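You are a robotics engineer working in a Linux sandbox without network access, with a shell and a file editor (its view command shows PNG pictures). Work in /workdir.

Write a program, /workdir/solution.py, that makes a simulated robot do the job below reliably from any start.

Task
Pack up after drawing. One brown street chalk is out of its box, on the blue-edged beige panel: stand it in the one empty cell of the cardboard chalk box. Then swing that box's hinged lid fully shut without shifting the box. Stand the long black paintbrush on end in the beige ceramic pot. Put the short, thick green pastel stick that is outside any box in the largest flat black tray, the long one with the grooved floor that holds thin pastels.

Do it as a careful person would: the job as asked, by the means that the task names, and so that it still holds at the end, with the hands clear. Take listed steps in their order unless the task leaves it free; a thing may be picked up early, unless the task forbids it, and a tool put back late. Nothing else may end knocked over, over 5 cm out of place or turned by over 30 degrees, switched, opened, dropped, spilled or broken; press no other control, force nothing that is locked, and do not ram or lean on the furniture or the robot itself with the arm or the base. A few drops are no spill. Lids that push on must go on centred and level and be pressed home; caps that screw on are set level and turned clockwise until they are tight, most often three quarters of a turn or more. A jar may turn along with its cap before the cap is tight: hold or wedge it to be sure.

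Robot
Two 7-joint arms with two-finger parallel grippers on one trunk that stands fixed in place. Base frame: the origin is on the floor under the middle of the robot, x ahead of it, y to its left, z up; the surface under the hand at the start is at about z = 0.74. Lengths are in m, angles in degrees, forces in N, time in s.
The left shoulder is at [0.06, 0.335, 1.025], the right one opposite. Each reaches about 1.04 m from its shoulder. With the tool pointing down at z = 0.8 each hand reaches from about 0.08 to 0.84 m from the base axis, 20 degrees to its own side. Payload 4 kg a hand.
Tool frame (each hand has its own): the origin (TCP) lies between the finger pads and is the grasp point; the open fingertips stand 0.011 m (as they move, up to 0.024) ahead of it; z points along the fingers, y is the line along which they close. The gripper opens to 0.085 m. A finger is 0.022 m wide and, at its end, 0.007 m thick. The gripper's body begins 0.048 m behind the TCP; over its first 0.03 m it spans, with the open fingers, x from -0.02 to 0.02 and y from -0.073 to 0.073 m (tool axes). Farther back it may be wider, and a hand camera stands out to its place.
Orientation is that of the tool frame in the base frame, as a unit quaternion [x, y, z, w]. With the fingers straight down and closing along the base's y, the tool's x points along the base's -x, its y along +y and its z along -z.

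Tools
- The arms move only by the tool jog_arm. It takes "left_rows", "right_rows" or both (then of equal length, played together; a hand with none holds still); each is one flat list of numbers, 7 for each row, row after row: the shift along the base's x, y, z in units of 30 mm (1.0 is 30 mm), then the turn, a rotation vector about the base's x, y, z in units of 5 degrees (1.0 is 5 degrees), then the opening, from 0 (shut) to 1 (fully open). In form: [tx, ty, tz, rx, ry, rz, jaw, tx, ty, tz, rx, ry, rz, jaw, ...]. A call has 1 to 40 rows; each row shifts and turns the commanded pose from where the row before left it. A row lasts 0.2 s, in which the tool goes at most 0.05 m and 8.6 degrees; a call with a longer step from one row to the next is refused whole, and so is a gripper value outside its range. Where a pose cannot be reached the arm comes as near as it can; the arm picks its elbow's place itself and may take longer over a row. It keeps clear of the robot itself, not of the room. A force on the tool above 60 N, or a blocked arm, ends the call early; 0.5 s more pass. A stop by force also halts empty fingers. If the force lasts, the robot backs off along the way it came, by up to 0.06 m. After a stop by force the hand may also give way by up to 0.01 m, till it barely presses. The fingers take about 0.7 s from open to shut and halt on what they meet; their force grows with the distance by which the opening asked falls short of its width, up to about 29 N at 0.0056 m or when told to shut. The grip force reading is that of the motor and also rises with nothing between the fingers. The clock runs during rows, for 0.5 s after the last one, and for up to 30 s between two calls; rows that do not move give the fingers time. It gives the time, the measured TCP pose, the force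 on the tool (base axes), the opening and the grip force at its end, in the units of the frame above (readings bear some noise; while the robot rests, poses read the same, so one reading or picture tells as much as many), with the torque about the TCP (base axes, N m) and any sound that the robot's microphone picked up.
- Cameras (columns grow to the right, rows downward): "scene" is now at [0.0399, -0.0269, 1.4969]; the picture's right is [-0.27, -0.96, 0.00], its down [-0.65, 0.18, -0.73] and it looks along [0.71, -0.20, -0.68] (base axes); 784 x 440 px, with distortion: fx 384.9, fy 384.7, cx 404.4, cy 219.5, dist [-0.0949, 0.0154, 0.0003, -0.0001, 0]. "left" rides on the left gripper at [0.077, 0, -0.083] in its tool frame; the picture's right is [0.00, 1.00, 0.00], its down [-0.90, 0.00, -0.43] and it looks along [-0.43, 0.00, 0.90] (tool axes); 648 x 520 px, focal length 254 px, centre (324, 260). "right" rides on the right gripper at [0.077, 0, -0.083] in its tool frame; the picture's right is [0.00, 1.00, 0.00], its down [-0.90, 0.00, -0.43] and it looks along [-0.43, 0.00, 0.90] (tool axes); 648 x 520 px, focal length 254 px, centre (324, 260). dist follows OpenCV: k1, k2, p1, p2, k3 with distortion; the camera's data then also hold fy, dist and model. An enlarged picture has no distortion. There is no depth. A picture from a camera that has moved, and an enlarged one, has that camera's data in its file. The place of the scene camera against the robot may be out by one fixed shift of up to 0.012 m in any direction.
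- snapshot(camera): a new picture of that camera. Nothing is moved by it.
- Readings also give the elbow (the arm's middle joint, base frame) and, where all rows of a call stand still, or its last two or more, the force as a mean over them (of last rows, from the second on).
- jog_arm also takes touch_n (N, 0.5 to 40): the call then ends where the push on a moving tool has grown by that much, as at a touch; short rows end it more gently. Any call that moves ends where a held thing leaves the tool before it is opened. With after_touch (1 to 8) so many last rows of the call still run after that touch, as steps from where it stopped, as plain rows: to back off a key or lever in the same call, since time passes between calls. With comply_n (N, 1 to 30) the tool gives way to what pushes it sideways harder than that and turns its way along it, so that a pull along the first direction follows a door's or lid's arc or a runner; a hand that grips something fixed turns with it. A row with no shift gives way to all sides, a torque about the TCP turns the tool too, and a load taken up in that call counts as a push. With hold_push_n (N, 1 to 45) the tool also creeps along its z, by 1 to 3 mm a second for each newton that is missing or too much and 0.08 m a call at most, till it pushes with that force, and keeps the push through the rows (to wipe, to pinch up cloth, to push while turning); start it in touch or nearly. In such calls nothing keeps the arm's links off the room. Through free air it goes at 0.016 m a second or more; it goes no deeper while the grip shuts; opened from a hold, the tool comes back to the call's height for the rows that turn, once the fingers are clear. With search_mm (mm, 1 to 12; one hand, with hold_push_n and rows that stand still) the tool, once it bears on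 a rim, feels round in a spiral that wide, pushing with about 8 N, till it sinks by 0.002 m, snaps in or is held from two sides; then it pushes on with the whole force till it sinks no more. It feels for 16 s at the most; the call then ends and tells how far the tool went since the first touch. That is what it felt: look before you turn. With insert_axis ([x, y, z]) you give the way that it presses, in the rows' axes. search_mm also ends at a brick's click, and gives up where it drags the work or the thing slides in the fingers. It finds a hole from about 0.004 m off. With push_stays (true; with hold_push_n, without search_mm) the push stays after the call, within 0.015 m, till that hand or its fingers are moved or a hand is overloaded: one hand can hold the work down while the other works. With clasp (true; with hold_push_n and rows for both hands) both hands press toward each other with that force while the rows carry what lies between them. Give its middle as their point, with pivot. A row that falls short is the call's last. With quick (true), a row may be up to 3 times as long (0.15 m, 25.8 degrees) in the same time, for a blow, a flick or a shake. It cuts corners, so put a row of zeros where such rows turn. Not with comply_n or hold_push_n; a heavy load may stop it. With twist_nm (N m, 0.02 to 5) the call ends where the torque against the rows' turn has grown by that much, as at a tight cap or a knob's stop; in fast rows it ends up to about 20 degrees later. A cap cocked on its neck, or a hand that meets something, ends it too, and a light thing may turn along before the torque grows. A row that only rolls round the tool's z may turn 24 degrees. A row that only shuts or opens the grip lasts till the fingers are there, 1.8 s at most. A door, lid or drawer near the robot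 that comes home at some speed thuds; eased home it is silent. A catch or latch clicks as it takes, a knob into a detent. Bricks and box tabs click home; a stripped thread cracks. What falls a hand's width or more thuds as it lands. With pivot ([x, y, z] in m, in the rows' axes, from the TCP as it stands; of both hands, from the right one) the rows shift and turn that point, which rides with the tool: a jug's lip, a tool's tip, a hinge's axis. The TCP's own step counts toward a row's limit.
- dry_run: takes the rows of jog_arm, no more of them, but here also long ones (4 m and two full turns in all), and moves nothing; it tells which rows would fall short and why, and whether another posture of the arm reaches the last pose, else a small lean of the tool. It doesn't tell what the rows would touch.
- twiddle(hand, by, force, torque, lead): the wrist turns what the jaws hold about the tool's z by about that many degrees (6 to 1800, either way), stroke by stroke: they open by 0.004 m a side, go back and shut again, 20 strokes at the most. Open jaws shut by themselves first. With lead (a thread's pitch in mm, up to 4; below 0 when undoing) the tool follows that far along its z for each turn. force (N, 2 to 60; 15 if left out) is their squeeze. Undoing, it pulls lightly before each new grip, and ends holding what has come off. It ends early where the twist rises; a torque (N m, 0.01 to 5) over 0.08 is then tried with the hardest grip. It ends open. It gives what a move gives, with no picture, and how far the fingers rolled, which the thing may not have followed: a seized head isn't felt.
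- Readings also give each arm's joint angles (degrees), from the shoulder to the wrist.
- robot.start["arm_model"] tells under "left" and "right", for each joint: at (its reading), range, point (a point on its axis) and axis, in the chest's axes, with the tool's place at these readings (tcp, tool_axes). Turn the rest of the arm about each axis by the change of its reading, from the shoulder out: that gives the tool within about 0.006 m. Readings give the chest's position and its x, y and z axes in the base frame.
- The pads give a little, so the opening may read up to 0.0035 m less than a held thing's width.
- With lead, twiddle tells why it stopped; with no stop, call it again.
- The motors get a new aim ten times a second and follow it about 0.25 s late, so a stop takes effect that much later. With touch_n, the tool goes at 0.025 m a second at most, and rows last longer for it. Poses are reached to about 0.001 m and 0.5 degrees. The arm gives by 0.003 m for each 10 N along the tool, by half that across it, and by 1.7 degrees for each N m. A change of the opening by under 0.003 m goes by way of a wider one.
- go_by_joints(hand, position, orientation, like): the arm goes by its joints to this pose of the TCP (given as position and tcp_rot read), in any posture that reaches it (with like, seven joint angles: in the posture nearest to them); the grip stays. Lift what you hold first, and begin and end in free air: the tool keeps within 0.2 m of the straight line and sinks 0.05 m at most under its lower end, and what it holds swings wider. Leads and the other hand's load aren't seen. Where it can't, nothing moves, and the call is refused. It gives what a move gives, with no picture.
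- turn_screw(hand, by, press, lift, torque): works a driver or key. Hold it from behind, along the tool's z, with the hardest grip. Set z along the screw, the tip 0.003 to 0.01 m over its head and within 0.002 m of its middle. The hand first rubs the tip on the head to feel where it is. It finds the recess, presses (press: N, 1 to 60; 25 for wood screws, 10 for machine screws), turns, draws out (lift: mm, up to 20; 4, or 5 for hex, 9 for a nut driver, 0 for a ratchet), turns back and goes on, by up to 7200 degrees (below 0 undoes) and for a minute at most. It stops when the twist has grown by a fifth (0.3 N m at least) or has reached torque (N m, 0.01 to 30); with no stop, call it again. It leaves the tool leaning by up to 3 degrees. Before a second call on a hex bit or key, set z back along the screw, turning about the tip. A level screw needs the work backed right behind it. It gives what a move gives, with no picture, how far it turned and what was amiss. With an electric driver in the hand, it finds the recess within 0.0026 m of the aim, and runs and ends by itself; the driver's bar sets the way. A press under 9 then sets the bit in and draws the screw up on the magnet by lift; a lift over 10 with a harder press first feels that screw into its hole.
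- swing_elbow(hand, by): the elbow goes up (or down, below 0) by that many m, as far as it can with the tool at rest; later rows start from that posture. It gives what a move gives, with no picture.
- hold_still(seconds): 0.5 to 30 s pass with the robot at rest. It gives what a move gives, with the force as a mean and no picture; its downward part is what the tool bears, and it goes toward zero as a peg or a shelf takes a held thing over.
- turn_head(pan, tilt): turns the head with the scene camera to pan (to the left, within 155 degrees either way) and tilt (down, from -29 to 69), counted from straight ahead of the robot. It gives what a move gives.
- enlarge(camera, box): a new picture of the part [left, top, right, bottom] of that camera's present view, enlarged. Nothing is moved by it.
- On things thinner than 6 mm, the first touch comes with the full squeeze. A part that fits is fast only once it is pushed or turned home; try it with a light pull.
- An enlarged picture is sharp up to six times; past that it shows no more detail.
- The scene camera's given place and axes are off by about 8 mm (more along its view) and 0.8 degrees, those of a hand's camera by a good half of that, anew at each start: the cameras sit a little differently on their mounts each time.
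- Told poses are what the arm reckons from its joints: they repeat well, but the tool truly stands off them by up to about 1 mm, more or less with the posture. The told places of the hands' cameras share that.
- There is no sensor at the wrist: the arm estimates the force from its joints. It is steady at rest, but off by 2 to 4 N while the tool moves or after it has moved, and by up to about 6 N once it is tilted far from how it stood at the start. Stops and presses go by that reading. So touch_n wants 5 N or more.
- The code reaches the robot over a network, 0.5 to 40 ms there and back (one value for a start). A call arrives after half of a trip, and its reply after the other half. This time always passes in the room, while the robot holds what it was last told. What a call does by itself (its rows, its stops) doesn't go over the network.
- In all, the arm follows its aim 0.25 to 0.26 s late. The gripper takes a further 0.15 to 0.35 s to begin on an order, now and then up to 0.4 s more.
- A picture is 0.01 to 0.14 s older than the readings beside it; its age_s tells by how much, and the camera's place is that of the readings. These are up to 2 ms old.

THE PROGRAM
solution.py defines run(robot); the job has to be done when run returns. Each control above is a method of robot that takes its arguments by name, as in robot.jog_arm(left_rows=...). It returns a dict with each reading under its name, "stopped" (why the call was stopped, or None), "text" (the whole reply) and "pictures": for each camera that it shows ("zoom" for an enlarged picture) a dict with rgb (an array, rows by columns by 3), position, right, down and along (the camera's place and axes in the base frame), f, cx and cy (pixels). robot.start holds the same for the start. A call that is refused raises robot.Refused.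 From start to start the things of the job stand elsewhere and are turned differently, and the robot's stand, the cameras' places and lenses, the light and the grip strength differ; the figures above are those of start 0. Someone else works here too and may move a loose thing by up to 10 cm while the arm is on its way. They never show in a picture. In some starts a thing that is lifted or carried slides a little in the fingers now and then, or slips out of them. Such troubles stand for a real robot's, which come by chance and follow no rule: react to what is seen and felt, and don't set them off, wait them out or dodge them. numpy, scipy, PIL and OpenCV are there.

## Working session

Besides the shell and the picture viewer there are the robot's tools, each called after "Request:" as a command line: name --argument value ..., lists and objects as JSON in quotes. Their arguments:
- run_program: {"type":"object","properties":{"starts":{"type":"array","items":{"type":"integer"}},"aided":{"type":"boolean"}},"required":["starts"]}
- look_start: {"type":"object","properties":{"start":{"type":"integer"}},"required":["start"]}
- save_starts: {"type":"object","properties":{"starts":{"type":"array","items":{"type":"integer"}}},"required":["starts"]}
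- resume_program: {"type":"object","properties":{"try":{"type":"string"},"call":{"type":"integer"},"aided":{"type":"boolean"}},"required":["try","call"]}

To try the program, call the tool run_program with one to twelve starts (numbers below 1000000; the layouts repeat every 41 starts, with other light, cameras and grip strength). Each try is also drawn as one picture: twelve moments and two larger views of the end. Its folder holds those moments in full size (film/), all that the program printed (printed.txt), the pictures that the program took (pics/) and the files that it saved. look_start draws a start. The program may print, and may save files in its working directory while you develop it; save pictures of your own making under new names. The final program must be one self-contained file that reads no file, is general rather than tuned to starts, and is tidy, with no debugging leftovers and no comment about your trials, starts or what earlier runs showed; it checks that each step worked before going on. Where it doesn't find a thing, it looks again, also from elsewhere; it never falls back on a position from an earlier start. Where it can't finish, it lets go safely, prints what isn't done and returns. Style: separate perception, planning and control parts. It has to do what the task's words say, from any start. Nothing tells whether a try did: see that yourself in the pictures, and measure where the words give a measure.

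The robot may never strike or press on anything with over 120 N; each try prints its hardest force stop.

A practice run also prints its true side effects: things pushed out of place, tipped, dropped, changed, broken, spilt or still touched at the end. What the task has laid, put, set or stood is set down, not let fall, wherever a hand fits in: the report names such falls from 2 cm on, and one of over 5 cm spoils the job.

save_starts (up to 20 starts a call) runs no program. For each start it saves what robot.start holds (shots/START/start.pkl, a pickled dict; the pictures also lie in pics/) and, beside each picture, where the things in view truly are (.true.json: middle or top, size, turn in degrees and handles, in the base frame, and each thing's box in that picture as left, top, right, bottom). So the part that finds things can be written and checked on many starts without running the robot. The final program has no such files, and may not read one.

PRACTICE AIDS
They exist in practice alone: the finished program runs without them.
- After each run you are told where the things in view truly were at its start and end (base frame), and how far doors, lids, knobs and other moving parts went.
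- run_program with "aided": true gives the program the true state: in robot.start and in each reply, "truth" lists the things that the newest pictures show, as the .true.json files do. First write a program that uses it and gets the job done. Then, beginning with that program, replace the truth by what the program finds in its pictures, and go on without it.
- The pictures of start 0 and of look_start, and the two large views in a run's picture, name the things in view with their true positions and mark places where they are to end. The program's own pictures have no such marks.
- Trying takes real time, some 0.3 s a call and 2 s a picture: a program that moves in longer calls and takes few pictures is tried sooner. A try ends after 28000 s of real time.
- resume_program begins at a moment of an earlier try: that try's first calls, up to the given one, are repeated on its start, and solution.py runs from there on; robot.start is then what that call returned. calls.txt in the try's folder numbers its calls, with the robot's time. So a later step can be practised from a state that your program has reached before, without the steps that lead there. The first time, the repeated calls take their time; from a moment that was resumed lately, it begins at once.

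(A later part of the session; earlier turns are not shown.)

```bash
cd /workdir/dev; wc -l src/*.py; cat src/00_head.py src/10_geometry.py src/25_scene.py src/30_planning.py
```

```text
    46 src/00_head.py
   204 src/10_geometry.py
   115 src/20_views.py
   171 src/21_outlines.py
   116 src/22_box.py
   147 src/23_rods.py
   122 src/24_desk.py
    29 src/25_scene.py
   267 src/30_planning.py
   230 src/35_grasps.py
   257 src/40_control.py
   179 src/45_eyes.py
   269 src/50_task.py
  2152 total
"""Pack up after drawing: chalk into its box, lid shut, brush into the pot, green pastel into the tray.

The parts of this file, in order: measures, geometry, perception (pictures to places), planning
(places to arm paths), control (paths to robot calls) and the task's steps.
Lengths are in metres and angles in degrees; places are in the robot's base frame.
"""
import itertools
from dataclasses import dataclass, replace

import cv2
import numpy as np
from scipy import ndimage
from scipy.spatial.transform import Rotation

# ======================================================================================
# Measures of the things and of the hand
# ======================================================================================

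DESK_Z = 0.74
PANEL_Z = 0.749
WORK_AREA = (0.25, 1.25, -0.75, 0.60)       # x from, x to, y from, y to

CHALK_LENGTH, CHALK_RADIUS, CHALK_BEVEL = 0.0707, 0.0125, 0.0008
STICK_LENGTH, STICK_RADIUS = 0.038, 0.007
BRUSH_LENGTH, BRUSH_RADIUS = 0.22, 0.006
BRUSH_FOOT = -0.106     # where its handle is seen to end, from its middle

BOX_WIDTH, BOX_DEPTH, BOX_WALL = 0.15, 0.116, 0.002
BOX_COLUMNS, BOX_ROWS = 5, 4
CELL_PITCH, DIVIDER_THICKNESS = (0.0293, 0.0282), 0.0013
BOX_FLOOR_Z, DIVIDER_Z, CHALK_TOP_Z, BOX_RIM_Z = 0.743, 0.8029, 0.8132, 0.815
HINGE_Z, LID_LENGTH = 0.816, 0.119

POT_RADIUS, POT_BORE = 0.0365, 0.032
POT_FLOOR_Z, POT_RIM_Z = 0.745, 0.835

BOWL_RADIUS, BOWL_RIM_Z = 0.076, 0.80
SHARPENER_RADIUS, SHARPENER_TOP_Z = 0.062, 0.862
TRAY_FLOOR_Z = 0.752

FULL_OPENING = 0.085
PAD_HALF_WIDTH, PAD_THICKNESS = 0.011, 0.007
PALM_EDGE = np.array([0.02, 0.0, -0.055])      # hides from the hand's camera what lies beyond it

UP = np.array([0.0, 0.0, 1.0])


# ======================================================================================
# Geometry
# ======================================================================================

def unit(vector):
    return np.asarray(vector, float) / np.linalg.norm(vector)


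def level(heading):
    """The level unit vector that has this heading."""
    return np.array([np.cos(np.radians(heading)), np.sin(np.radians(heading)), 0.0])


def heading_of(vector):
    return np.degrees(np.arctan2(vector[1], vector[0]))


def wrapped(angle, period=360.0):
    return (angle + period / 2) % period - period / 2


def angle_between(a, b):
    return np.degrees(np.arctan2(np.linalg.norm(np.cross(a, b)), np.dot(a, b)))


def turn(vector):
    """The matrix of a rotation vector given in degrees."""
    return cv2.Rodrigues(np.radians(np.asarray(vector, float)))[0]


def turn_vector(matrix):
    return Rotation.from_matrix(matrix).as_rotvec(degrees=True)


def swing(a, b):
    """The rotation vector of the smallest turn from direction a to direction b."""
    axis = np.cross(a, b)
    return axis / max(np.linalg.norm(axis), 1e-12) * angle_between(a, b)


def aim(heading, dip, camera_up):
    """Tool axes for fingers that point along a heading, dipped below level, and close level."""
    ahead, sin, cos = level(heading), np.sin(np.radians(dip)), np.cos(np.radians(dip))
    z = ahead * cos - UP * sin
    x = (ahead * sin + UP * cos) * (1 if camera_up else -1)
    return np.column_stack([x, np.cross(z, x), z])


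def fingertip_lead(opening):
    """How far the fingertips stand ahead of the TCP."""
    return 0.024 - 0.013 * (opening / FULL_OPENING) ** 2.6


@dataclass
class Pose:
    p: np.ndarray
    R: np.ndarray

    def moved(self, shift):
        return Pose(self.p + shift, self.R)

    def raised(self, height):
        return self.moved(UP * height)

    def apply(self, points):
        return np.asarray(points) @ self.R.T + self.p

    def inverse(self):
        return Pose(-self.R.T @ self.p, self.R.T)

    def __matmul__(self, other):
        return Pose(self.apply(other.p), self.R @ other.R)

    def gap_to(self, other):
        """Distance and angle to another pose."""
        return np.linalg.norm(other.p - self.p), np.linalg.norm(turn_vector(other.R @ self.R.T))

    def is_near(self, other, distance, angle):
        return bool(np.all(np.array(self.gap_to(other)) < [distance, angle]))


@dataclass
class Rod:
    """A chalk, a pastel stick or a brush; a brush's axis points to its bristles."""
    centre: np.ndarray
    axis: np.ndarray
    length: float
    radius: float

    @staticmethod
    def between(start, end, radius):
        return Rod((start + end) / 2, unit(end - start), np.linalg.norm(end - start), radius)

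    def at(self, distance):
        return self.centre + np.multiply.outer(distance, self.axis)

    def carried(self, pose):
        return replace(self, centre=pose.apply(self.centre), axis=pose.R @ self.axis)

    def towards(self, direction):
        """The same rod, its axis turned end for end if it points against the direction."""
        return replace(self, axis=self.axis if self.axis @ direction >= 0 else -self.axis)

    @property
    def tilt(self):
        return abs(90 - angle_between(self.axis, UP))

    @property
    def foot_z(self):
        sin = abs(self.axis[2])
        return self.centre[2] - sin * self.length / 2 - np.sqrt(max(1 - sin * sin, 0)) * self.radius

    def surface(self, rings=2, spokes=48):
        side = unit(np.cross(self.axis, UP if abs(self.axis[2]) < 0.9 else level(0)))
        angles = np.linspace(0, 2 * np.pi, spokes, endpoint=False)[:, None]
        ring = self.radius * (np.cos(angles) * side + np.sin(angles) * np.cross(self.axis, side))
        middles = self.at(np.linspace(-0.5, 0.5, rings) * self.length)
        return (middles[:, None] + ring).reshape(-1, 3)


@dataclass
class Box:
    """The chalk box. Its own x runs along the hinge, its y to the hinge's side, its z is height."""
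    pose: Pose
    lid_angle: float = 100.0
    empty_cell: tuple = None

    @staticmethod
    def cell_xy(column, row):
        return (column - (BOX_COLUMNS - 1) / 2) * CELL_PITCH[0], (row - (BOX_ROWS - 1) / 2) * CELL_PITCH[1]

    @staticmethod
    def cells():
        return list(itertools.product(range(BOX_COLUMNS), range(BOX_ROWS)))

    @property
    def back(self):
        return self.pose.R[:, 1]

    @property
    def middle(self):
        return self.pose.apply([0, 0, CHALK_TOP_Z])

    def backing(self, direction):
        """The same box, turned half round if its hinge's side faces against the direction."""
        return self if self.back @ direction >= 0 else replace(self, pose=self.pose @ Pose(np.zeros(3), turn(UP * 180)))

    def cell_point(self, z):
        return self.pose.apply([*self.cell_xy(*self.empty_cell), z])

    def corners(self, margin=0.0):
        x, y = BOX_WIDTH / 2 + margin, BOX_DEPTH / 2 + margin
        return self.pose.apply([[-x, -y, BOX_RIM_Z], [x, -y, BOX_RIM_Z], [x, y, BOX_RIM_Z], [-x, y, BOX_RIM_Z]])

    def chalks(self):
        return [Rod(self.pose.apply([*self.cell_xy(*cell), CHALK_TOP_Z - CHALK_LENGTH / 2]), UP, CHALK_LENGTH, CHALK_RADIUS)
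                for cell in self.cells() if cell != self.empty_cell]

    def lid_point(self, along, radius, angle, off=0.0):
        """A point `radius` from the hinge and `off` outside the lid's face, with the lid at `angle`."""
        sin, cos = np.sin(np.radians(angle)), np.cos(np.radians(angle))
        local = np.broadcast_arrays(along, BOX_DEPTH / 2 - radius * cos + off * sin,
                                    HINGE_Z + radius * sin + off * cos)
        return self.pose.apply(np.stack(local, -1))

    def covers(self, point, margin=0.0):
        x, y, _ = self.pose.inverse().apply(point)
        return abs(x) < BOX_WIDTH / 2 + margin and abs(y) < BOX_DEPTH / 2 + margin


@dataclass
class Grid:
    """A level grid of square cells; rows run along y and columns along x."""
    x0: float
    y0: float
    shape: tuple
    cell: float

    @staticmethod
    def over(x0, x1, y0, y1, cell):
        return Grid(x0, y0, (round((y1 - y0) / cell) + 1, round((x1 - x0) / cell) + 1), cell)

    @staticmethod
    def around(point, reach, cell):
        return Grid.over(point[0] - reach, point[0] + reach, point[1] - reach, point[1] + reach, cell)

    def point(self, column, row, z):
        return np.stack(np.broadcast_arrays(self.x0 + column * self.cell, self.y0 + row * self.cell, z), -1)

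    def points(self, z):
        rows, columns = np.indices(self.shape)
        return self.point(columns, rows, z)

    def index(self, points):
        points = np.asarray(points)
        rows = np.rint((points[..., 1] - self.y0) / self.cell).astype(int)
        columns = np.rint((points[..., 0] - self.x0) / self.cell).astype(int)
        return np.clip(rows, 0, self.shape[0] - 1), np.clip(columns, 0, self.shape[1] - 1)

    def disc(self, radius):
        size = 2 * round(radius / self.cell) + 1
        return cv2.getStructuringElement(cv2.MORPH_ELLIPSE, (size, size))

@dataclass
class Scene:
    """What has been seen of the desk so far."""
    clutter: np.ndarray = None      # the cells of the desk grid that aren't seen to be bare
    box: Box = None
    pot: np.ndarray = None
    bowl: np.ndarray = None
    sharpener: np.ndarray = None
    tray_spot: TraySpot = None
    brush_top: np.ndarray = None    # the middle of what stands out of the pot

    def columns(self):
        """Upright things as (place, radius, top)."""
        known = [(self.pot, POT_RADIUS, POT_RIM_Z), (self.bowl, BOWL_RADIUS, BOWL_RIM_Z + 0.005),
                 (self.sharpener, SHARPENER_RADIUS + 0.008, SHARPENER_TOP_Z), (self.brush_top, 0.05, POT_FLOOR_Z + 0.2)]
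        return [column for column in known if column[0] is not None]

    def spots_to_shun(self):
        """Where a thing that slips from the fingers would be lost, as (place, radius)."""
        return [] if self.bowl is None else [(self.bowl, BOWL_RADIUS + 0.004)]

    def clutter_under(self, points, rod):
        """The share of the points that stand over something other than the bare desk and the rod on it."""
        if not len(points) or rod.foot_z > DESK_Z + 0.004:
            return 0.0
        along = np.clip((points - rod.centre) @ rod.axis, -rod.length / 2, rod.length / 2)
        apart = np.linalg.norm((points - rod.at(along))[:, :2], axis=1) > rod.radius + 0.012
        return float((self.clutter[DESK_GRID.index(points)] & apart).mean())


# ======================================================================================
# Planning: the arm
# ======================================================================================

MAX_REACH = 0.729       # shoulder to wrist, with the elbow still a little bent
EASY_REACH = 0.70
ENTRY_Z = 1.05          # the hand changes posture only at this height, above all things
ELBOW_ROOM = 0.50       # the elbows keep this near to the robot's middle, since the room beside it isn't seen
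TIP_GAP = 0.0018        # fingertips stay this far above what a thing lies on

# Signs and offsets of the joint angles that keep the tool in place: shoulder and wrist can each be flipped.
TWINS = [([1, shoulder, 1, 1, 1, wrist, 1], 90 * np.array([1 - shoulder, 0, 1 - shoulder, 0, 1 - wrist, 0, 1 - wrist]))
         for shoulder in (1, -1) for wrist in (1, -1)]


class Chain:
    """Kinematics of one arm. Like the real arm, it follows a path with the least joint motion."""

    def __init__(self, model, chest):
        self.zero = np.array(model["at"], float)
        self.limits = np.array(model["range"], float)
        self.axes = np.array([unit(chest.R @ axis) for axis in model["axis"]])
        self.anchors = chest.apply(model["point"])
        self.tool = chest @ Pose(np.array(model["tcp"]), Rotation.from_matrix(np.array(model["tool_axes"]).T).as_matrix())
        self.shoulder = self.anchors[1]
        self.hand_length = np.linalg.norm(self.tool.p - self.anchors[5])

    def frames(self, joints):
        """The tool's pose, and a point on each joint with its axis."""
        R, t, points, axes = np.eye(3), np.zeros(3), [], []
        for axis, anchor, angle in zip(self.axes, self.anchors, joints - self.zero):
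            points.append(R @ anchor + t)
            axes.append(R @ axis)
            R = R @ turn(axis * angle)
            t = points[-1] - R @ anchor
        return Pose(t, R) @ self.tool, np.array(points), np.array(axes)

    def jacobian(self, tool, points, axes):
        return np.vstack([np.cross(axes, tool.p - points).T, axes.T * self.hand_length])

    def solve(self, joints, pose, rounds=6):
        """The nearest joint angles that give a pose, with the joints' points; None if it isn't reached."""
        for _ in range(rounds):
            tool, points, axes = self.frames(joints)
            error = np.r_[pose.p - tool.p, self.hand_length * cv2.Rodrigues(pose.R @ tool.R.T)[0].ravel()]
            if np.linalg.norm(error) < 7e-4:
                return joints, points
            J = self.jacobian(tool, points, axes)
            change = np.degrees(J.T @ np.linalg.solve(J @ J.T + 2e-5 * np.eye(6), error))
            joints = joints + change * min(1.0, 25 / np.abs(change).max())
        return None

    def margin(self, joints):
        return min((joints - self.limits[:, 0]).min(), (self.limits[:, 1] - joints).min())

    def reach(self, pose):
        return np.linalg.norm(pose.p - self.hand_length * pose.R[:, 2] - self.shoulder)

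    def drawn_in(self, pose, reach=EASY_REACH):
        """The pose, shifted level towards the shoulder until it is within reach."""
        inward = unit((self.shoulder - pose.p + self.hand_length * pose.R[:, 2]) * [1, 1, 0])
        for _ in range(100):
            if self.reach(pose) <= reach:
                break
            pose = pose.moved(0.004 * inward)
        return pose

    def strain(self, joints, points):
        """How awkward a posture is: a low elbow, a joint near its limit, a straight wrist."""
        shoulder, elbow, wrist = points[1], points[3], points[5]
        line = unit(wrist - shoulder)
        swivel = angle_between(elbow - shoulder - line * ((elbow - shoulder) @ line), UP - line * line[2])
        rolls = np.abs(joints[[0, 2, 4, 6]]).max()
        return ((swivel / 60) ** 2 + (max(rolls - 135, 0) / 30) ** 2 + (max(abs(joints[5]) - 100, 0) / 15) ** 2
                + (max(30 - abs(joints[5]), 0) / 20) ** 2 + 0.15 * (joints[5] < 0) + (joints[0] / 300) ** 2)

    def postures(self, pose):
        """Joint angles that give a pose, from all round the elbow's circle, easiest first."""
        joints = self.zero
        for step in between(self.tool, pose):
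            joints = (self.solve(joints, step) or (joints,))[0]
        start = self.solve(joints, pose, 30)
        if start is None:
            return []
        circle = [start]
        for sense in (1, -1):
            joints, along = start[0], None
            for _ in range(14):
                idle = np.linalg.svd(self.jacobian(*self.frames(joints)))[2][-1]
                along = idle * (sense if along is None else np.sign(idle @ along))
                step = self.solve(joints + 18 * along, pose)
                if step is None:
                    break
                joints = step[0]
                circle.append(step)
        found = [(wrapped(joints * signs + offsets), points) for joints, points in circle for signs, offsets in TWINS]
        found = [(self.strain(joints, points), joints) for joints, points in found if self.margin(joints) > 6]
        easiest = [joints for _, joints in sorted(found, key=lambda item: item[0])[:12]]
        return [step[0] for step in (self.solve(joints, pose, 12) for joints in easiest) if step]


def between(start, end, step=0.03, step_angle=6.0, long_way=False):
    """Poses from start (left out) to end: a straight line, an even swing of the fingers, an even roll."""
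    tip = swing(start.R[:, 2], end.R[:, 2])
    rest = (turn(tip) @ start.R).T @ end.R
    roll = np.degrees(np.arctan2(rest[1, 0], rest[0, 0]))
    if long_way:
        roll -= 360 * np.sign(roll)
    count = max(np.linalg.norm(end.p - start.p) / step, np.hypot(np.linalg.norm(tip), roll) / step_angle, 1)
    parts = np.linspace(0, 1, int(np.ceil(count)) + 1)[1:]
    return [Pose(start.p + (end.p - start.p) * s, turn(tip * s) @ start.R @ turn(UP * roll * s)) for s in parts]


# ======================================================================================
# Planning: keeping clear
# ======================================================================================

def block(xs, ys, zs, spacing=0.014):
    """Points over the faces of a block."""
    ticks = [np.linspace(a, b, int(abs(b - a) / spacing) + 2) for a, b in (xs, ys, zs)]
    points = np.stack(np.meshgrid(*ticks, indexing="ij"), -1)
    outer = np.ones(points.shape[:3], bool)
    outer[1:-1, 1:-1, 1:-1] = False
    return points[outer]


def finger_points(opening):
    half, lead = opening / 2, fingertip_lead(opening)
    pad = (-PAD_HALF_WIDTH, PAD_HALF_WIDTH)
    finger = np.vstack([block(pad, (half, half + PAD_THICKNESS), (lead - 0.006, lead)),
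                        block(pad, (half, half + 0.013), (lead - 0.04, lead - 0.006))])
    return np.vstack([finger, finger * [1, -1, 1]])


def hand_points(opening):
    """Points over the hand, in the tool frame."""
    half, lead = opening / 2, fingertip_lead(opening)
    joint, knuckle = np.array([0, half + 0.025, lead - 0.042]), np.array([0, 0.061 + 0.15 * opening, -0.065])
    edge = np.vstack([np.linspace(joint, knuckle, 5), np.linspace(knuckle, knuckle - [0, 0, 0.025], 3)])
    links = np.vstack([edge * [1, side, 1] + [x, 0, 0] for side in (1, -1) for x in (-0.018, 0, 0.018)])
    wrist = Rod(np.array([0, 0, -0.18]), UP, 0.17, 0.038).surface(10, 14)
    return np.vstack([finger_points(opening), links, wrist,
                      block((-0.02, 0.02), (-0.04, 0.04), (-0.095, -0.048), 0.02),
                      block((-0.055, -0.035), (-0.02, 0.02), (-0.12, -0.083)),
                      block((0.064, 0.097), (-0.014, 0.014), (-0.113, -0.082)),
                      block((0.04, 0.076), (-0.047, 0.047), (-0.165, -0.142), 0.02)])


class Relief:
    """The height of the things that stand on the desk, widened by several margins."""

    def __init__(self, box, columns):
        self.grid = Grid.over(-0.2, 1.4, -0.9, 0.9, 0.004)
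        ground = self.grid.points(0.0)
        height = np.full(self.grid.shape, DESK_Z, np.float32)
        for centre, radius, top in columns:
            inside = np.linalg.norm(ground[..., :2] - centre[:2], axis=-1) < radius
            height[inside] = np.maximum(height[inside], top)
        if box is not None:
            local = box.pose.inverse().apply(ground)
            height[(abs(local[..., 0]) < BOX_WIDTH / 2) & (abs(local[..., 1]) < BOX_DEPTH / 2)] = HINGE_Z
            along, radius = np.meshgrid(np.linspace(-0.5, 0.5, 80) * BOX_WIDTH, np.linspace(0, LID_LENGTH, 60))
            lid = box.lid_point(along, radius, box.lid_angle)
            np.maximum.at(height, self.grid.index(lid), lid[..., 2])
        self.near, self.wide, self.far = (cv2.dilate(height, self.grid.disc(margin)) for margin in (0.007, 0.02, 0.06))

    def clearance(self, points, heights=None):
        heights = self.near if heights is None else heights
        return (points[:, 2] - heights[self.grid.index(points)]).min()

    def crowding(self, points):
        """0 where points keep well clear of all that stands on the desk, up to 1 where they come close."""
        heights = self.wide[self.grid.index(points)]
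        tall = heights > DESK_Z + 0.001
        return float(np.clip((heights + 0.015 - points[:, 2])[tall].max(initial=0) / 0.015, 0, 1))

    def arm_clears(self, joints_at):
        links = np.vstack([np.linspace(joints_at[2], joints_at[3], 4), np.linspace(joints_at[3], joints_at[5], 9)])
        return self.clearance(links, self.far) > 0.065 and joints_at[3][2] > DESK_Z + 0.22


class Router:
    """Finds paths that one arm can follow without touching anything.

    Plans are made without slack. They are carried out with it, as the arm never quite takes the planned posture.
    """

    def __init__(self, chain, relief, slack=False):
        self.chain, self.relief, self.slack = chain, relief, slack

    def fits(self, pose, body):
        return self.chain.reach(pose) <= MAX_REACH and self.relief.clearance(pose.apply(body)) > -0.001

    def sound(self, before, joints, points):
        """Whether a step keeps off the joints' limits, whips no joint round and leaves the arm clear."""
        margin, whip, elbow = (1, 22, ELBOW_ROOM + 0.04) if self.slack else (5, 14, ELBOW_ROOM)
        return (self.chain.margin(joints) > margin and abs(joints - before)[::2].max() < whip
                and abs(points[3, 1]) < elbow and self.relief.arm_clears(points))

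    def trace(self, joints, poses, body):
        """The joint angles at the end of a path and the worst strain on the way; None if it can't be done."""
        strain = 0.0
        for pose in poses:
            step = self.chain.solve(joints, pose) if self.fits(pose, body) else None
            if step is None or not self.sound(joints, *step):
                return None
            joints = step[0]
            strain = max(strain, self.chain.strain(*step))
        return joints, strain

    def route(self, joints, start, waypoints, body):
        """A path through waypoints, rolling whichever way the wrist allows: (poses, joints, strain) or None."""
        if not waypoints:
            return [], joints, 0.0
        for long_way in (False, True)[:1 + (start.gap_to(waypoints[0])[1] > 60)]:
            poses = [self.chain.drawn_in(pose, max(EASY_REACH, self.chain.reach(start), self.chain.reach(waypoints[0])))
                     for pose in between(start, waypoints[0], long_way=long_way)]
            leg = self.trace(joints, poses, body)
            rest = leg and self.route(leg[0], waypoints[0], waypoints[1:], body)
            if rest:
                return poses + rest[0], rest[1], max(leg[1], rest[2])
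        return None

    def above(self, pose, height):
        return self.chain.drawn_in(pose.raised(height), max(EASY_REACH, min(self.chain.reach(pose), MAX_REACH) - height / 5))

    def lifted(self, pose, body):
        """Just above a pose, and as far aside as it takes to free a load from a tall thing beside it; else None."""
        shifts = [0.0, *(distance * level(heading) for distance in np.arange(0.005, 0.05, 0.005) for heading in range(0, 360, 20))]
        return next((above for above in (self.above(pose.moved(shift), 0.035) for shift in shifts) if self.fits(above, body)), None)

    def entry(self, pose):
        return self.chain.drawn_in(pose.raised(max(ENTRY_Z - pose.p[2], 0)))

    def ways_in(self, pose, body):
        """Ways to come down on a pose from its entry, as (joints at the pose, joints at the entry, strain)."""
        stops = [self.above(pose, height) for height in (0.04, 0.12) if pose.p[2] + height < ENTRY_Z]
        for joints in self.chain.postures(pose)[:8:2] if self.fits(pose, body) else ():
            up = self.route(joints, pose, [*stops, self.entry(pose)], body)
            down = up and self.route(up[1], self.entry(pose), [*stops[::-1], pose], body)
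            if down:
                yield down[1], up[1], down[2]

    def carry(self, joints, start, end, body, shun=()):
        """The lowest clear path from one pose to another, going round the (centre, radius) spots to shun."""
        ways = [[]] + [[centre + side * (radius + 0.04) * unit(np.cross(end.p - start.p, UP))]
                       for centre, radius in shun for side in (1, -1)]
        ways.sort(key=lambda way: (crosses([start.p, *way, end.p], shun), path_length([start.p, *way, end.p])))
        for way, z in itertools.product(ways, np.arange(max(start.p[2], end.p[2]), ENTRY_Z + 0.05, 0.035)):
            first, last = self.above(start, z - start.p[2]), self.above(end, z - end.p[2])
            middle = [self.chain.drawn_in(Pose(np.r_[point[:2], z], last.R)) for point in way]
            found = self.route(joints, start, [first, *middle, last, end], body)
            if found and all(self.relief.crowding(pose.apply(body)) < 0.7 for pose in found[0]
                             if min(np.linalg.norm((pose.p - anchor.p)[:2]) for anchor in (start, end)) > 0.04):
                return found
        return None


def path_length(points):
    return np.linalg.norm(np.diff(np.array(points)[:, :2], axis=0), axis=1).sum()


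def crosses(points, spots):
    line = np.vstack([np.linspace(a[:2], b[:2], 30) for a, b in zip(points, points[1:])])
    return any(np.linalg.norm(line - centre[:2], axis=1).min() < radius for centre, radius in spots)
```

```bash
cd /workdir/dev; cat src/35_grasps.py src/40_control.py
```

```text
# ======================================================================================
# Planning: grasps and set-downs
# ======================================================================================

@dataclass
class Grasp:
    """A way to take a lying rod. The tool's heading is the rod's heading plus `skew`."""
    skew: float
    dip: float
    camera_up: bool
    station: float = 0.0    # where along the rod the middle of the pads bears
    cost: float = 0.0
    spare: float = 0.026    # how much wider than the rod the fingers open

    @property
    def by_ends(self):
        return abs(wrapped(self.skew, 180)) > 55

    def width(self, rod):
        return rod.length if self.by_ends else 2 * rod.radius

    def opening(self, rod):
        slant = abs(np.sin(np.radians(self.skew))) * rod.length
        return min(FULL_OPENING, max(self.width(rod), slant) + self.spare)

    def pose(self, rod):
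        """The tool pose with the fingertips just above the support and the pads centred on the station."""
        sin, cos = np.sin(np.radians(self.dip)), np.cos(np.radians(self.dip))
        lead = fingertip_lead(self.width(rod))
        corner_ahead, corner_below = lead * cos - PAD_HALF_WIDTH * sin, lead * sin + PAD_HALF_WIDTH * cos
        depth = rod.radius - TIP_GAP
        ahead = min(depth * sin / max(cos, 1e-6), 2 * PAD_HALF_WIDTH * sin)
        chord_middle = corner_ahead + (ahead - depth * cos / sin) / 2
        heading = heading_of(rod.axis) + self.skew
        tcp = rod.at(self.station) - chord_middle * level(heading) + (corner_below - depth) * UP
        return Pose(tcp, aim(heading, self.dip, self.camera_up))

    def held(self, rod, tool=None):
        """The rod in the tool's frame, once the fingers have centred it and squared it to their pads."""
        held = rod.carried((tool or self.pose(rod)).inverse())
        return replace(held, centre=held.centre * [1, 0, 1], axis=unit(held.axis * ([0, 1, 0] if self.by_ends else [1, 0, 1])))


CHALK_DIP = 35.0        # the hand leans this much from the chalk's line, at the desk and in the box
CHALK_STATION = 0.027  # the pads hold the chalk this far from its middle


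def also_narrow(grasps):
    """The grasps, and at a cost the same with the fingers barely open, for tight places."""
    return [*grasps, *(replace(grasp, spare=0.013, cost=grasp.cost + 0.8) for grasp in grasps)]


def fetching_grasps(rod):
    """Ways to take a rod to lay it down elsewhere; a skewed grasp drags it, so it costs more."""
    if rod.length < FULL_OPENING:
        ways = ([(side, extra, 0.0) for side in (0, 180) for extra in (0, -15, 15, -30, 30)]
                + [(side, extra, 0.0) for side in (90, 270) for extra in (0, -4, 4, -8, 8, -12, 12, -16, 16, -20, 20, -26, 26)])
    else:
        ways = [(side, 0, station) for side in (0, 180) for station in np.arange(-0.09, 0.1, 0.015)]
    return also_narrow([Grasp(side + extra, dip, camera_up, station,
                              abs(extra) / 5 + abs(station) / 0.04 + ((dip - 70) / 40) ** 2 + side % 180 / 180)
                        for side, extra, station in ways for dip in (28, 40, 50, 60, 70, 80, 90) for camera_up in (True, False)])


def standing_grasps(chalk):
    """Ways to take the chalk by one end, so that the rest of it can go down into a cell."""
    return [Grasp(0, CHALK_DIP, True, -CHALK_STATION), Grasp(180, CHALK_DIP, True, CHALK_STATION)]


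def brush_grasps(brush):
    """Ways to take the brush on its thick part, so that the camera is over the bristles and sees the other end."""
    return also_narrow([Grasp(180, dip, False, station, abs(dip - 70) / 12 + abs(station - 0.025) / 0.02)
                        for dip in (76, 70, 60) for station in (0.025, 0.035, 0.017, 0.05)])


def load_points(held):
    return held.surface(int(held.length / 0.012) + 2, 6)


def lay_down_poses(grasp, rod, targets):
    """Tool poses, each with a cost, that lay a grasped rod as one of the (rod, cost) targets."""
    pose, held = grasp.pose(rod), grasp.held(rod)
    heading = heading_of(pose.R @ held.axis)
    for (target, cost), flip in itertools.product(targets, (0, 180)):
        for roll in (0, -15, 15, -30, 30) if grasp.by_ends else (0,):
            R = turn(UP * (heading_of(target.axis) + flip - heading)) @ turn(level(heading) * roll) @ pose.R
            down = Pose(target.centre - R @ held.centre, R)
            if down.apply(hand_points(grasp.width(rod)))[:, 2].min() > target.foot_z + 0.001:
                yield down, cost + abs(roll) / 100 * (1 + abs(wrapped(grasp.skew, 90)) / 3)


@dataclass
class Transfer:
    """A planned pick and carry."""
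    grasp: Grasp
    entry: Pose
    entry_joints: np.ndarray
    goal: Pose


def plan_transfer(router, scene, rod, grasps, goals, plunge=0.0, patience=14):
    """The cheapest grasp and arm posture from which the rod can be carried to a goal, or None.

    goals(grasp, rod) yields (tool pose, cost). From the goal the hand has to be able to go down by `plunge`.
    """
    relief, chain = router.relief, router.chain
    options = []
    for grasp in grasps:
        pose, body = grasp.pose(rod), hand_points(grasp.opening(rod))
        if router.fits(pose, body) and pose.apply(body)[:, 2].min() > rod.foot_z:
            fingers = pose.apply(finger_points(grasp.opening(rod)))
            low = fingers[fingers[:, 2] < rod.foot_z + 0.016]
            options.append((grasp.cost + 2 * relief.crowding(pose.apply(body)) + 6 * scene.clutter_under(low, rod)
                            + max(chain.reach(pose) - EASY_REACH, 0) / 0.03, grasp))
    best = None
    for cost, grasp in sorted(options, key=lambda item: item[0]):
        if patience == 0 or (best and best[0] < cost + 1):
            break
        pose, hand = grasp.pose(rod), hand_points(grasp.width(rod))
        loaded = np.vstack([hand, load_points(grasp.held(rod))])
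        ends = sorted(((extra + relief.crowding(goal.apply(loaded)) + max(chain.reach(goal) - EASY_REACH, 0) / 0.02
                        + pose.gap_to(goal)[1] / 200, goal) for goal, extra in goals(grasp, rod) if router.fits(goal, loaded)),
                      key=lambda item: item[0])
        lifted = router.lifted(pose, loaded) if ends else None
        if lifted is None:
            continue
        patience -= 1
        for joints, entry_joints, strain in router.ways_in(pose, hand_points(grasp.opening(rod))):
            lift = router.route(joints, pose, [lifted], hand)
            for extra, goal in ends[:3] if lift else ():
                carry = router.carry(lift[1], lifted, goal, loaded, scene.spots_to_shun())
                if carry and router.route(carry[1], goal, [goal.raised(-plunge)], hand[hand[:, 2] < -0.03]):
                    total = cost + extra + max(strain, carry[2]) / 2
                    if best is None or total < best[0]:
                        best = total, Transfer(grasp, router.entry(pose), entry_joints, goal)
                    break


def chalk_over_cell(box, held, gap, slant=0.0):
    """The tool pose that holds the chalk upright over the empty cell, its foot `gap` above the box's rim."""
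    R = aim(heading_of(box.back) + slant, 90 - CHALK_DIP, False)
    down = held.towards(UP)
    R = turn(swing(R @ down.axis, -UP)) @ R
    return Pose(box.cell_point(BOX_RIM_Z + gap) - R @ down.at(held.length / 2), R)


BRUSH_LEAN = 8.0        # a brush that leans on the rim as steeply as this doesn't slide
BRUSH_DROP = 0.11       # from where its foot waits over the pot down to the pot's floor


def brush_over_pot(pot, held, ahead):
    """Tool poses, each with a cost, that hold the leaning brush with its foot over the pot's middle."""
    for extra in (0, -15, 15, -30, 30):
        R = aim(ahead + extra, BRUSH_LEAN, True)
        R = turn(swing(R @ held.axis, R[:, 0])) @ R
        foot = np.r_[pot[:2], POT_FLOOR_Z + BRUSH_DROP]
        yield Pose(foot - R @ held.at(-held.length / 2), R), abs(extra) / 40


def brush_in_pot(hover, held):
    """From a pose over the pot, the tool pose that stands the brush on the floor and against the rim."""
    gap = POT_BORE - BRUSH_RADIUS - (POT_RIM_Z - POT_FLOOR_Z) * np.tan(np.radians(BRUSH_LEAN))
    return hover.moved(gap * unit(hover.R @ held.axis * [1, 1, 0]) - BRUSH_DROP * UP)


def desk_rests(scene, router, rod, grasp):
    """Ways for a rod to lie on the bare desk so that this grasp is easy, each with a cost."""
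    room, body = room_in(~scene.clutter, DESK_GRID), hand_points(FULL_OPENING)
    spots = DESK_GRID.points(DESK_Z + rod.radius)[::15, ::15][room[::15, ::15] > 0.05]
    rests = []
    for spot in spots[np.argsort(np.linalg.norm(spots - rod.centre, axis=1))]:
        for heading in np.arange(-60, 61, 15) + heading_of(spot - router.chain.shoulder) - grasp.skew:
            rest = replace(rod, centre=spot, axis=level(heading))
            pose = grasp.pose(rest)
            if (room[DESK_GRID.index(rest.at(np.linspace(-0.5, 0.5, 9) * rod.length))].min() > 0.04
                    and router.chain.reach(pose) < EASY_REACH - 0.02 and router.relief.crowding(pose.apply(body)) == 0):
                rests.append((rest, np.linalg.norm(spot - rod.centre) / 0.3))
        if len(rests) > 150:
            break
    return rests


def tray_rests(spot):
    """Ways for the stick to lie in the tray, each with a cost; across the grooves it lies best."""
    return [(STICK.lying(spot.middle, spot.groove_heading + slant, TRAY_FLOOR_Z), 0.8 * (abs(slant) < 30))
            for slant in range(-75, 91, 15)]


def lid_poses(box, angles, off=0.012, radius=0.10):
    """Tool poses that put the shut fingertips `off` outside the lid at each of these angles."""
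    R = aim(heading_of(box.back) + 35, 65, False)
    return [Pose(box.lid_point(0.0, radius, angle, off) - fingertip_lead(0.0) * R[:, 2], R) for angle in angles]


# ======================================================================================
# Planning: where to look from
# ======================================================================================

def parking_pose(chain):
    """Beside the head's view of the desk."""
    side = np.sign(chain.shoulder[1])
    return Pose(np.array([0.27, 0.42 * side, 1.15]), aim(20 * side, 90, True))


def facing(chain, point, back, height, dips):
    """Poses from which the hand's camera looks down on a point that lies `back` ahead of the TCP."""
    ahead = heading_of(point - chain.shoulder)
    return [chain.drawn_in(Pose(point - back * level(ahead + extra) + height * UP, aim(ahead + extra, dip, True)))
            for extra in (0, -25, 25) for dip in dips]


def box_viewing_poses(box):
    return [Pose(box.middle - 0.03 * box.back + 0.13 * UP, aim(heading_of(box.back) + extra, dip, False))
            for extra in (0, 20, -20) for dip in (62, 75)]


def backdrops(scene, chain):
    """The widest bare parts of the desk in easy reach, the best first."""
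    distance = np.linalg.norm((DESK_GRID.points(DESK_Z) - chain.shoulder)[..., :2], axis=-1)
    score = share_around(~scene.clutter, DESK_GRID, 0.06) * (distance > 0.4) * (distance < 0.8)
    return [DESK_GRID.point(column, row, DESK_Z) for row, column in itertools.islice(peaks(score, DESK_GRID, 0.08, 0.2), 4)]


def lookouts(chain):
    """Points over the desk from which one hand's camera sees all that the hand can reach."""
    side = np.sign(chain.shoulder[1])
    return [np.array([x, 0.2 * side, ENTRY_Z]) for x in (0.55, 0.85)]

# ======================================================================================
# Control
# ======================================================================================

ROW_SHIFT, ROW_TURN, ROWS_PER_CALL = 0.03, 5.0, 40
GUARD_FORCE, TOUCH_FORCE = 8.0, 5.0


class Failed(Exception):
    """A step did not work; the message tells what was seen or felt."""


class Rig:
    """The link to the robot, with its newest readings."""

    def __init__(self, robot):
        self.robot, self.readings = robot, robot.start
        chest = Pose(np.array(robot.start["chest position"]), np.array(robot.start["chest axes"]).T)
        self.left, self.right = (Arm(self, side, Chain(robot.start["arm_model"][side], chest)) for side in ("left", "right"))
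        self.arms = (self.left, self.right)

    def command(self, name, **arguments):
        """Runs one control and tells why it stopped early, if it did."""
        try:
            self.readings = getattr(self.robot, name)(**arguments)
        except self.robot.Refused as refusal:
            raise Failed(f"{name} was refused: {refusal}") from refusal
        return self.readings["stopped"]

    def wait(self, seconds):
        self.command("hold_still", seconds=seconds)


class Camera:
    """One of the robot's cameras, with what has been learnt of its errors and its colours."""

    def __init__(self, rig, name, arm=None):
        self.rig, self.name, self.arm = rig, name, arm
        self.told = View.of(rig.robot.start["pictures"][name])
        self.mount = arm.pose.inverse() @ self.told.camera if arm else None
        self.fix, self.desk = Pose(np.zeros(3), np.eye(3)), None

    def corrected(self, view):
        return replace(view, camera=view.camera @ self.fix, desk=self.desk)

    def steady(self):
        """Lets a hand come to rest, so that its readings tell where its camera is."""
        if self.arm:
            self.rig.wait(0.5)
            self.told = replace(self.told, camera=self.arm.pose @ self.mount)

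    def whole(self):
        self.steady()
        view = View.of(self.rig.robot.snapshot(camera=self.name)["pictures"][self.name])
        self.told = replace(view, camera=self.told.camera) if self.arm else view
        return self.corrected(self.told)

    def close_up(self, points):
        """An enlarged picture of the part of the view that holds the points."""
        self.steady()
        size = np.array(self.told.rgb.shape[1::-1], float)
        pixels = np.clip(self.corrected(self.told).project(points), 0, size)
        low, high = pixels.min(0), pixels.max(0)
        half = size / 2 * np.clip(((high - low) / size).max(), 1 / 6, 1)
        middle = np.clip((low + high) / 2, half, size - half)
        box = [int(round(edge)) for edge in (*(middle - half), *(middle + half))]
        view = View.of(self.rig.robot.enlarge(camera=self.name, box=box)["pictures"]["zoom"])
        return self.corrected(replace(view, camera=self.told.camera) if self.arm else view)

    def close_up_around(self, point, reach):
        return self.close_up(point + reach * np.array([level(heading) for heading in range(0, 360, 45)]))

    def adopt(self, true_pose):
        """Learns the camera's error from its true pose at the newest picture."""
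        self.fix = self.told.camera.inverse() @ true_pose


class Arm:
    def __init__(self, rig, side, chain):
        self.rig, self.side, self.chain = rig, side, chain
        self.jaw = min(self.width / FULL_OPENING, 1.0)

    def reading(self, name):
        return np.array(self.rig.readings[f"{self.side}_{name}"], float)

    @property
    def pose(self):
        return Pose(self.reading("position"), Rotation.from_quat(self.reading("tcp_rot")).as_matrix())

    @property
    def joints(self):
        return self.reading("joint angles")

    @property
    def width(self):
        return float(self.reading("width"))

    def jog(self, rows, **options):
        numbers = [float(number) for row in rows for number in (*row, self.jaw)]
        return self.rig.command("jog_arm", **{f"{self.side}_rows": numbers}, **options)

    def follow(self, poses, touch=None):
        """Goes through poses, one a row. With `touch` (N) it may end at a touch, and tells whether it did."""
        options = {"touch_n": touch} if touch else {}
        poses = list(poses)
        while poses:
            rows, last = [], self.pose
            while poses and len(rows) < ROWS_PER_CALL:
                step = between(last, poses[0], 0.045, 8.0)
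                rows.append([*(step[0].p - last.p) / ROW_SHIFT, *turn_vector(step[0].R @ last.R.T) / ROW_TURN])
                last = step[0] if len(step) > 1 else poses.pop(0)
            stopped = self.jog(rows, **options)
            if stopped and touch and "as much as was asked" in stopped:
                return True
            distance, angle = self.pose.gap_to(last)
            if stopped or distance > 0.008 or angle > 4:
                raise Failed(stopped or f"the {self.side} hand fell short by {distance:.3f} m and {angle:.0f} degrees")
        return False

    def line(self, pose, step=0.03, touch=None):
        return self.follow(between(self.pose, pose, step), touch)

    def settle(self, pose, slack=0.0004, tries=4):
        """Edges the tool sideways until it stands within `slack` of the pose, as seen from above."""
        for _ in range(tries):
            miss = (pose.p - self.pose.p) * [1, 1, 0]
            if np.linalg.norm(miss) <= slack:
                break
            self.jog([[*0.7 * miss / ROW_SHIFT, 0, 0, 0]])

    def set_opening(self, opening):
        self.jaw = float(np.clip(opening / FULL_OPENING, 0, 1))
        self.jog([[0] * 6] * 4)

    def take_posture(self, pose, joints):
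        stopped = self.rig.command("go_by_joints", hand=self.side, position=pose.p.tolist(),
                                   orientation=Rotation.from_matrix(pose.R).as_quat().tolist(), like=list(map(float, joints)))
        if stopped or self.pose.gap_to(pose)[0] > 0.01:
            raise Failed(stopped or f"the {self.side} hand did not arrive")


@dataclass
class Load:
    """A rod in a hand."""
    arm: Arm
    held: Rod       # in the tool's frame
    home: Pose      # where the tool was when it took the rod


class Mover:
    """Moves one arm at a time clear of the scene, and keeps track of what it holds."""

    def __init__(self, rig, scene):
        self.rig, self.scene = rig, scene
        self.load = None

    def router(self, arm, slack=False):
        return Router(arm.chain, Relief(self.scene.box, self.scene.columns()), slack)

    def body(self, arm):
        points = hand_points(arm.width)
        return np.vstack([points, load_points(self.load.held)]) if self.load else points

    def rise(self, arm):
        start = arm.pose
        if start.p[2] < ENTRY_Z - 0.01:
            arm.follow([arm.chain.drawn_in(pose, max(EASY_REACH, arm.chain.reach(start) - (pose.p[2] - start.p[2]) / 5))
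                        for pose in between(start, start.raised(ENTRY_Z - start.p[2]))])

    def park(self, arms):
        for arm in arms:
            pose = parking_pose(arm.chain)
            if arm.pose.gap_to(pose)[0] > 0.02:
                self.rise(arm)
                arm.take_posture(pose, arm.chain.postures(pose)[0])

    def enter(self, arm, entry, joints, opening=None):
        """Brings the arm into a posture high above the desk, with the other arm out of the way."""
        self.park(other for other in self.rig.arms if other is not arm)
        self.rise(arm)
        if opening is not None and abs(arm.width - opening) > 0.003:
            arm.set_opening(opening)
        arm.take_posture(entry, joints)

    def travel(self, arm, pose):
        found = self.router(arm, slack=True).route(arm.joints, arm.pose, [pose], self.body(arm))
        if found is None:
            raise Failed(f"there is no clear way for the {arm.side} hand")
        arm.follow(found[0])

    def come_down(self, arm, poses, opening=None):
        """Comes from above to one of the poses; an early one is taken unless it strains the arm."""
        router, body = self.router(arm), self.body(arm) if opening is None else hand_points(opening)
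        ways = [(strain + 0.1 * rank, pose, joints) for rank, pose in enumerate(poses) for _, joints, strain in router.ways_in(pose, body)]
        if not ways:
            raise Failed(f"the {arm.side} hand can't get where it is needed")
        _, pose, joints = min(ways, key=lambda way: way[0])
        self.enter(arm, router.entry(pose), joints, opening)
        self.travel(arm, pose)

    def carry(self, goal):
        arm = self.load.arm
        for slack in (False, True):
            found = self.router(arm, slack).carry(arm.joints, arm.pose, goal, self.body(arm), self.scene.spots_to_shun())
            if found:
                arm.follow(found[0])
                return
        self.come_down(arm, [goal])

    def pick_up(self, arm, rod, grasp):
        arm.set_opening(0)
        if not -0.009 < arm.width - grasp.width(rod) < 0.006:
            raise Failed(f"the fingers shut to {arm.width:.4f} m, not to {grasp.width(rod):.4f} m")
        self.load = Load(arm, grasp.held(rod, arm.pose), arm.pose)
        arm.line(self.router(arm).lifted(arm.pose, self.body(arm)) or arm.pose.raised(0.035), 0.012)

    def release(self):
        arm, self.load = self.load.arm, None
        arm.set_opening(arm.width + 0.012)

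    def lower(self, goal, leeway):
        """Lowers the load from just above a goal until it rests; a touch more than `leeway` above the goal fails."""
        arm = self.load.arm
        for _ in range(2):
            if not arm.line(goal.raised(0.008), 0.005, TOUCH_FORCE):
                arm.line(goal.raised(-0.008), 0.0015, TOUCH_FORCE)
            if arm.pose.p[2] < goal.p[2] + leeway:
                return
            arm.line(arm.pose.raised(0.01), 0.005)
        raise Failed("the load met something on its way down")

    def set_down(self, goal):
        """Lays the load down and lifts the hand off it. Gives the rod as it should lie now."""
        arm = self.load.arm
        self.carry(self.router(arm).above(goal, 0.03))
        self.lower(goal, 0.015)
        rod = self.load.held.carried(goal)
        self.release()
        arm.line(self.router(arm).above(arm.pose, 0.04), 0.012)
        return rod

    def free_hands(self):
        """Lays a load back where it was taken, or else on what is under it, and opens empty fingers."""
        if self.load and self.load.arm.width > 0.003:
            arm = self.load.arm
            try:
                arm.line(self.router(arm).above(arm.pose, 0.06), 0.012)
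                self.set_down(self.load.home)
            except Failed:
                if self.load:
                    arm.line(arm.pose.raised(DESK_Z - arm.pose.p[2]), 0.005, TOUCH_FORCE)
                    self.release()
        self.load = None
        for arm in self.rig.arms:
            if arm.jaw == 0:
                arm.set_opening(arm.width + 0.012)
```

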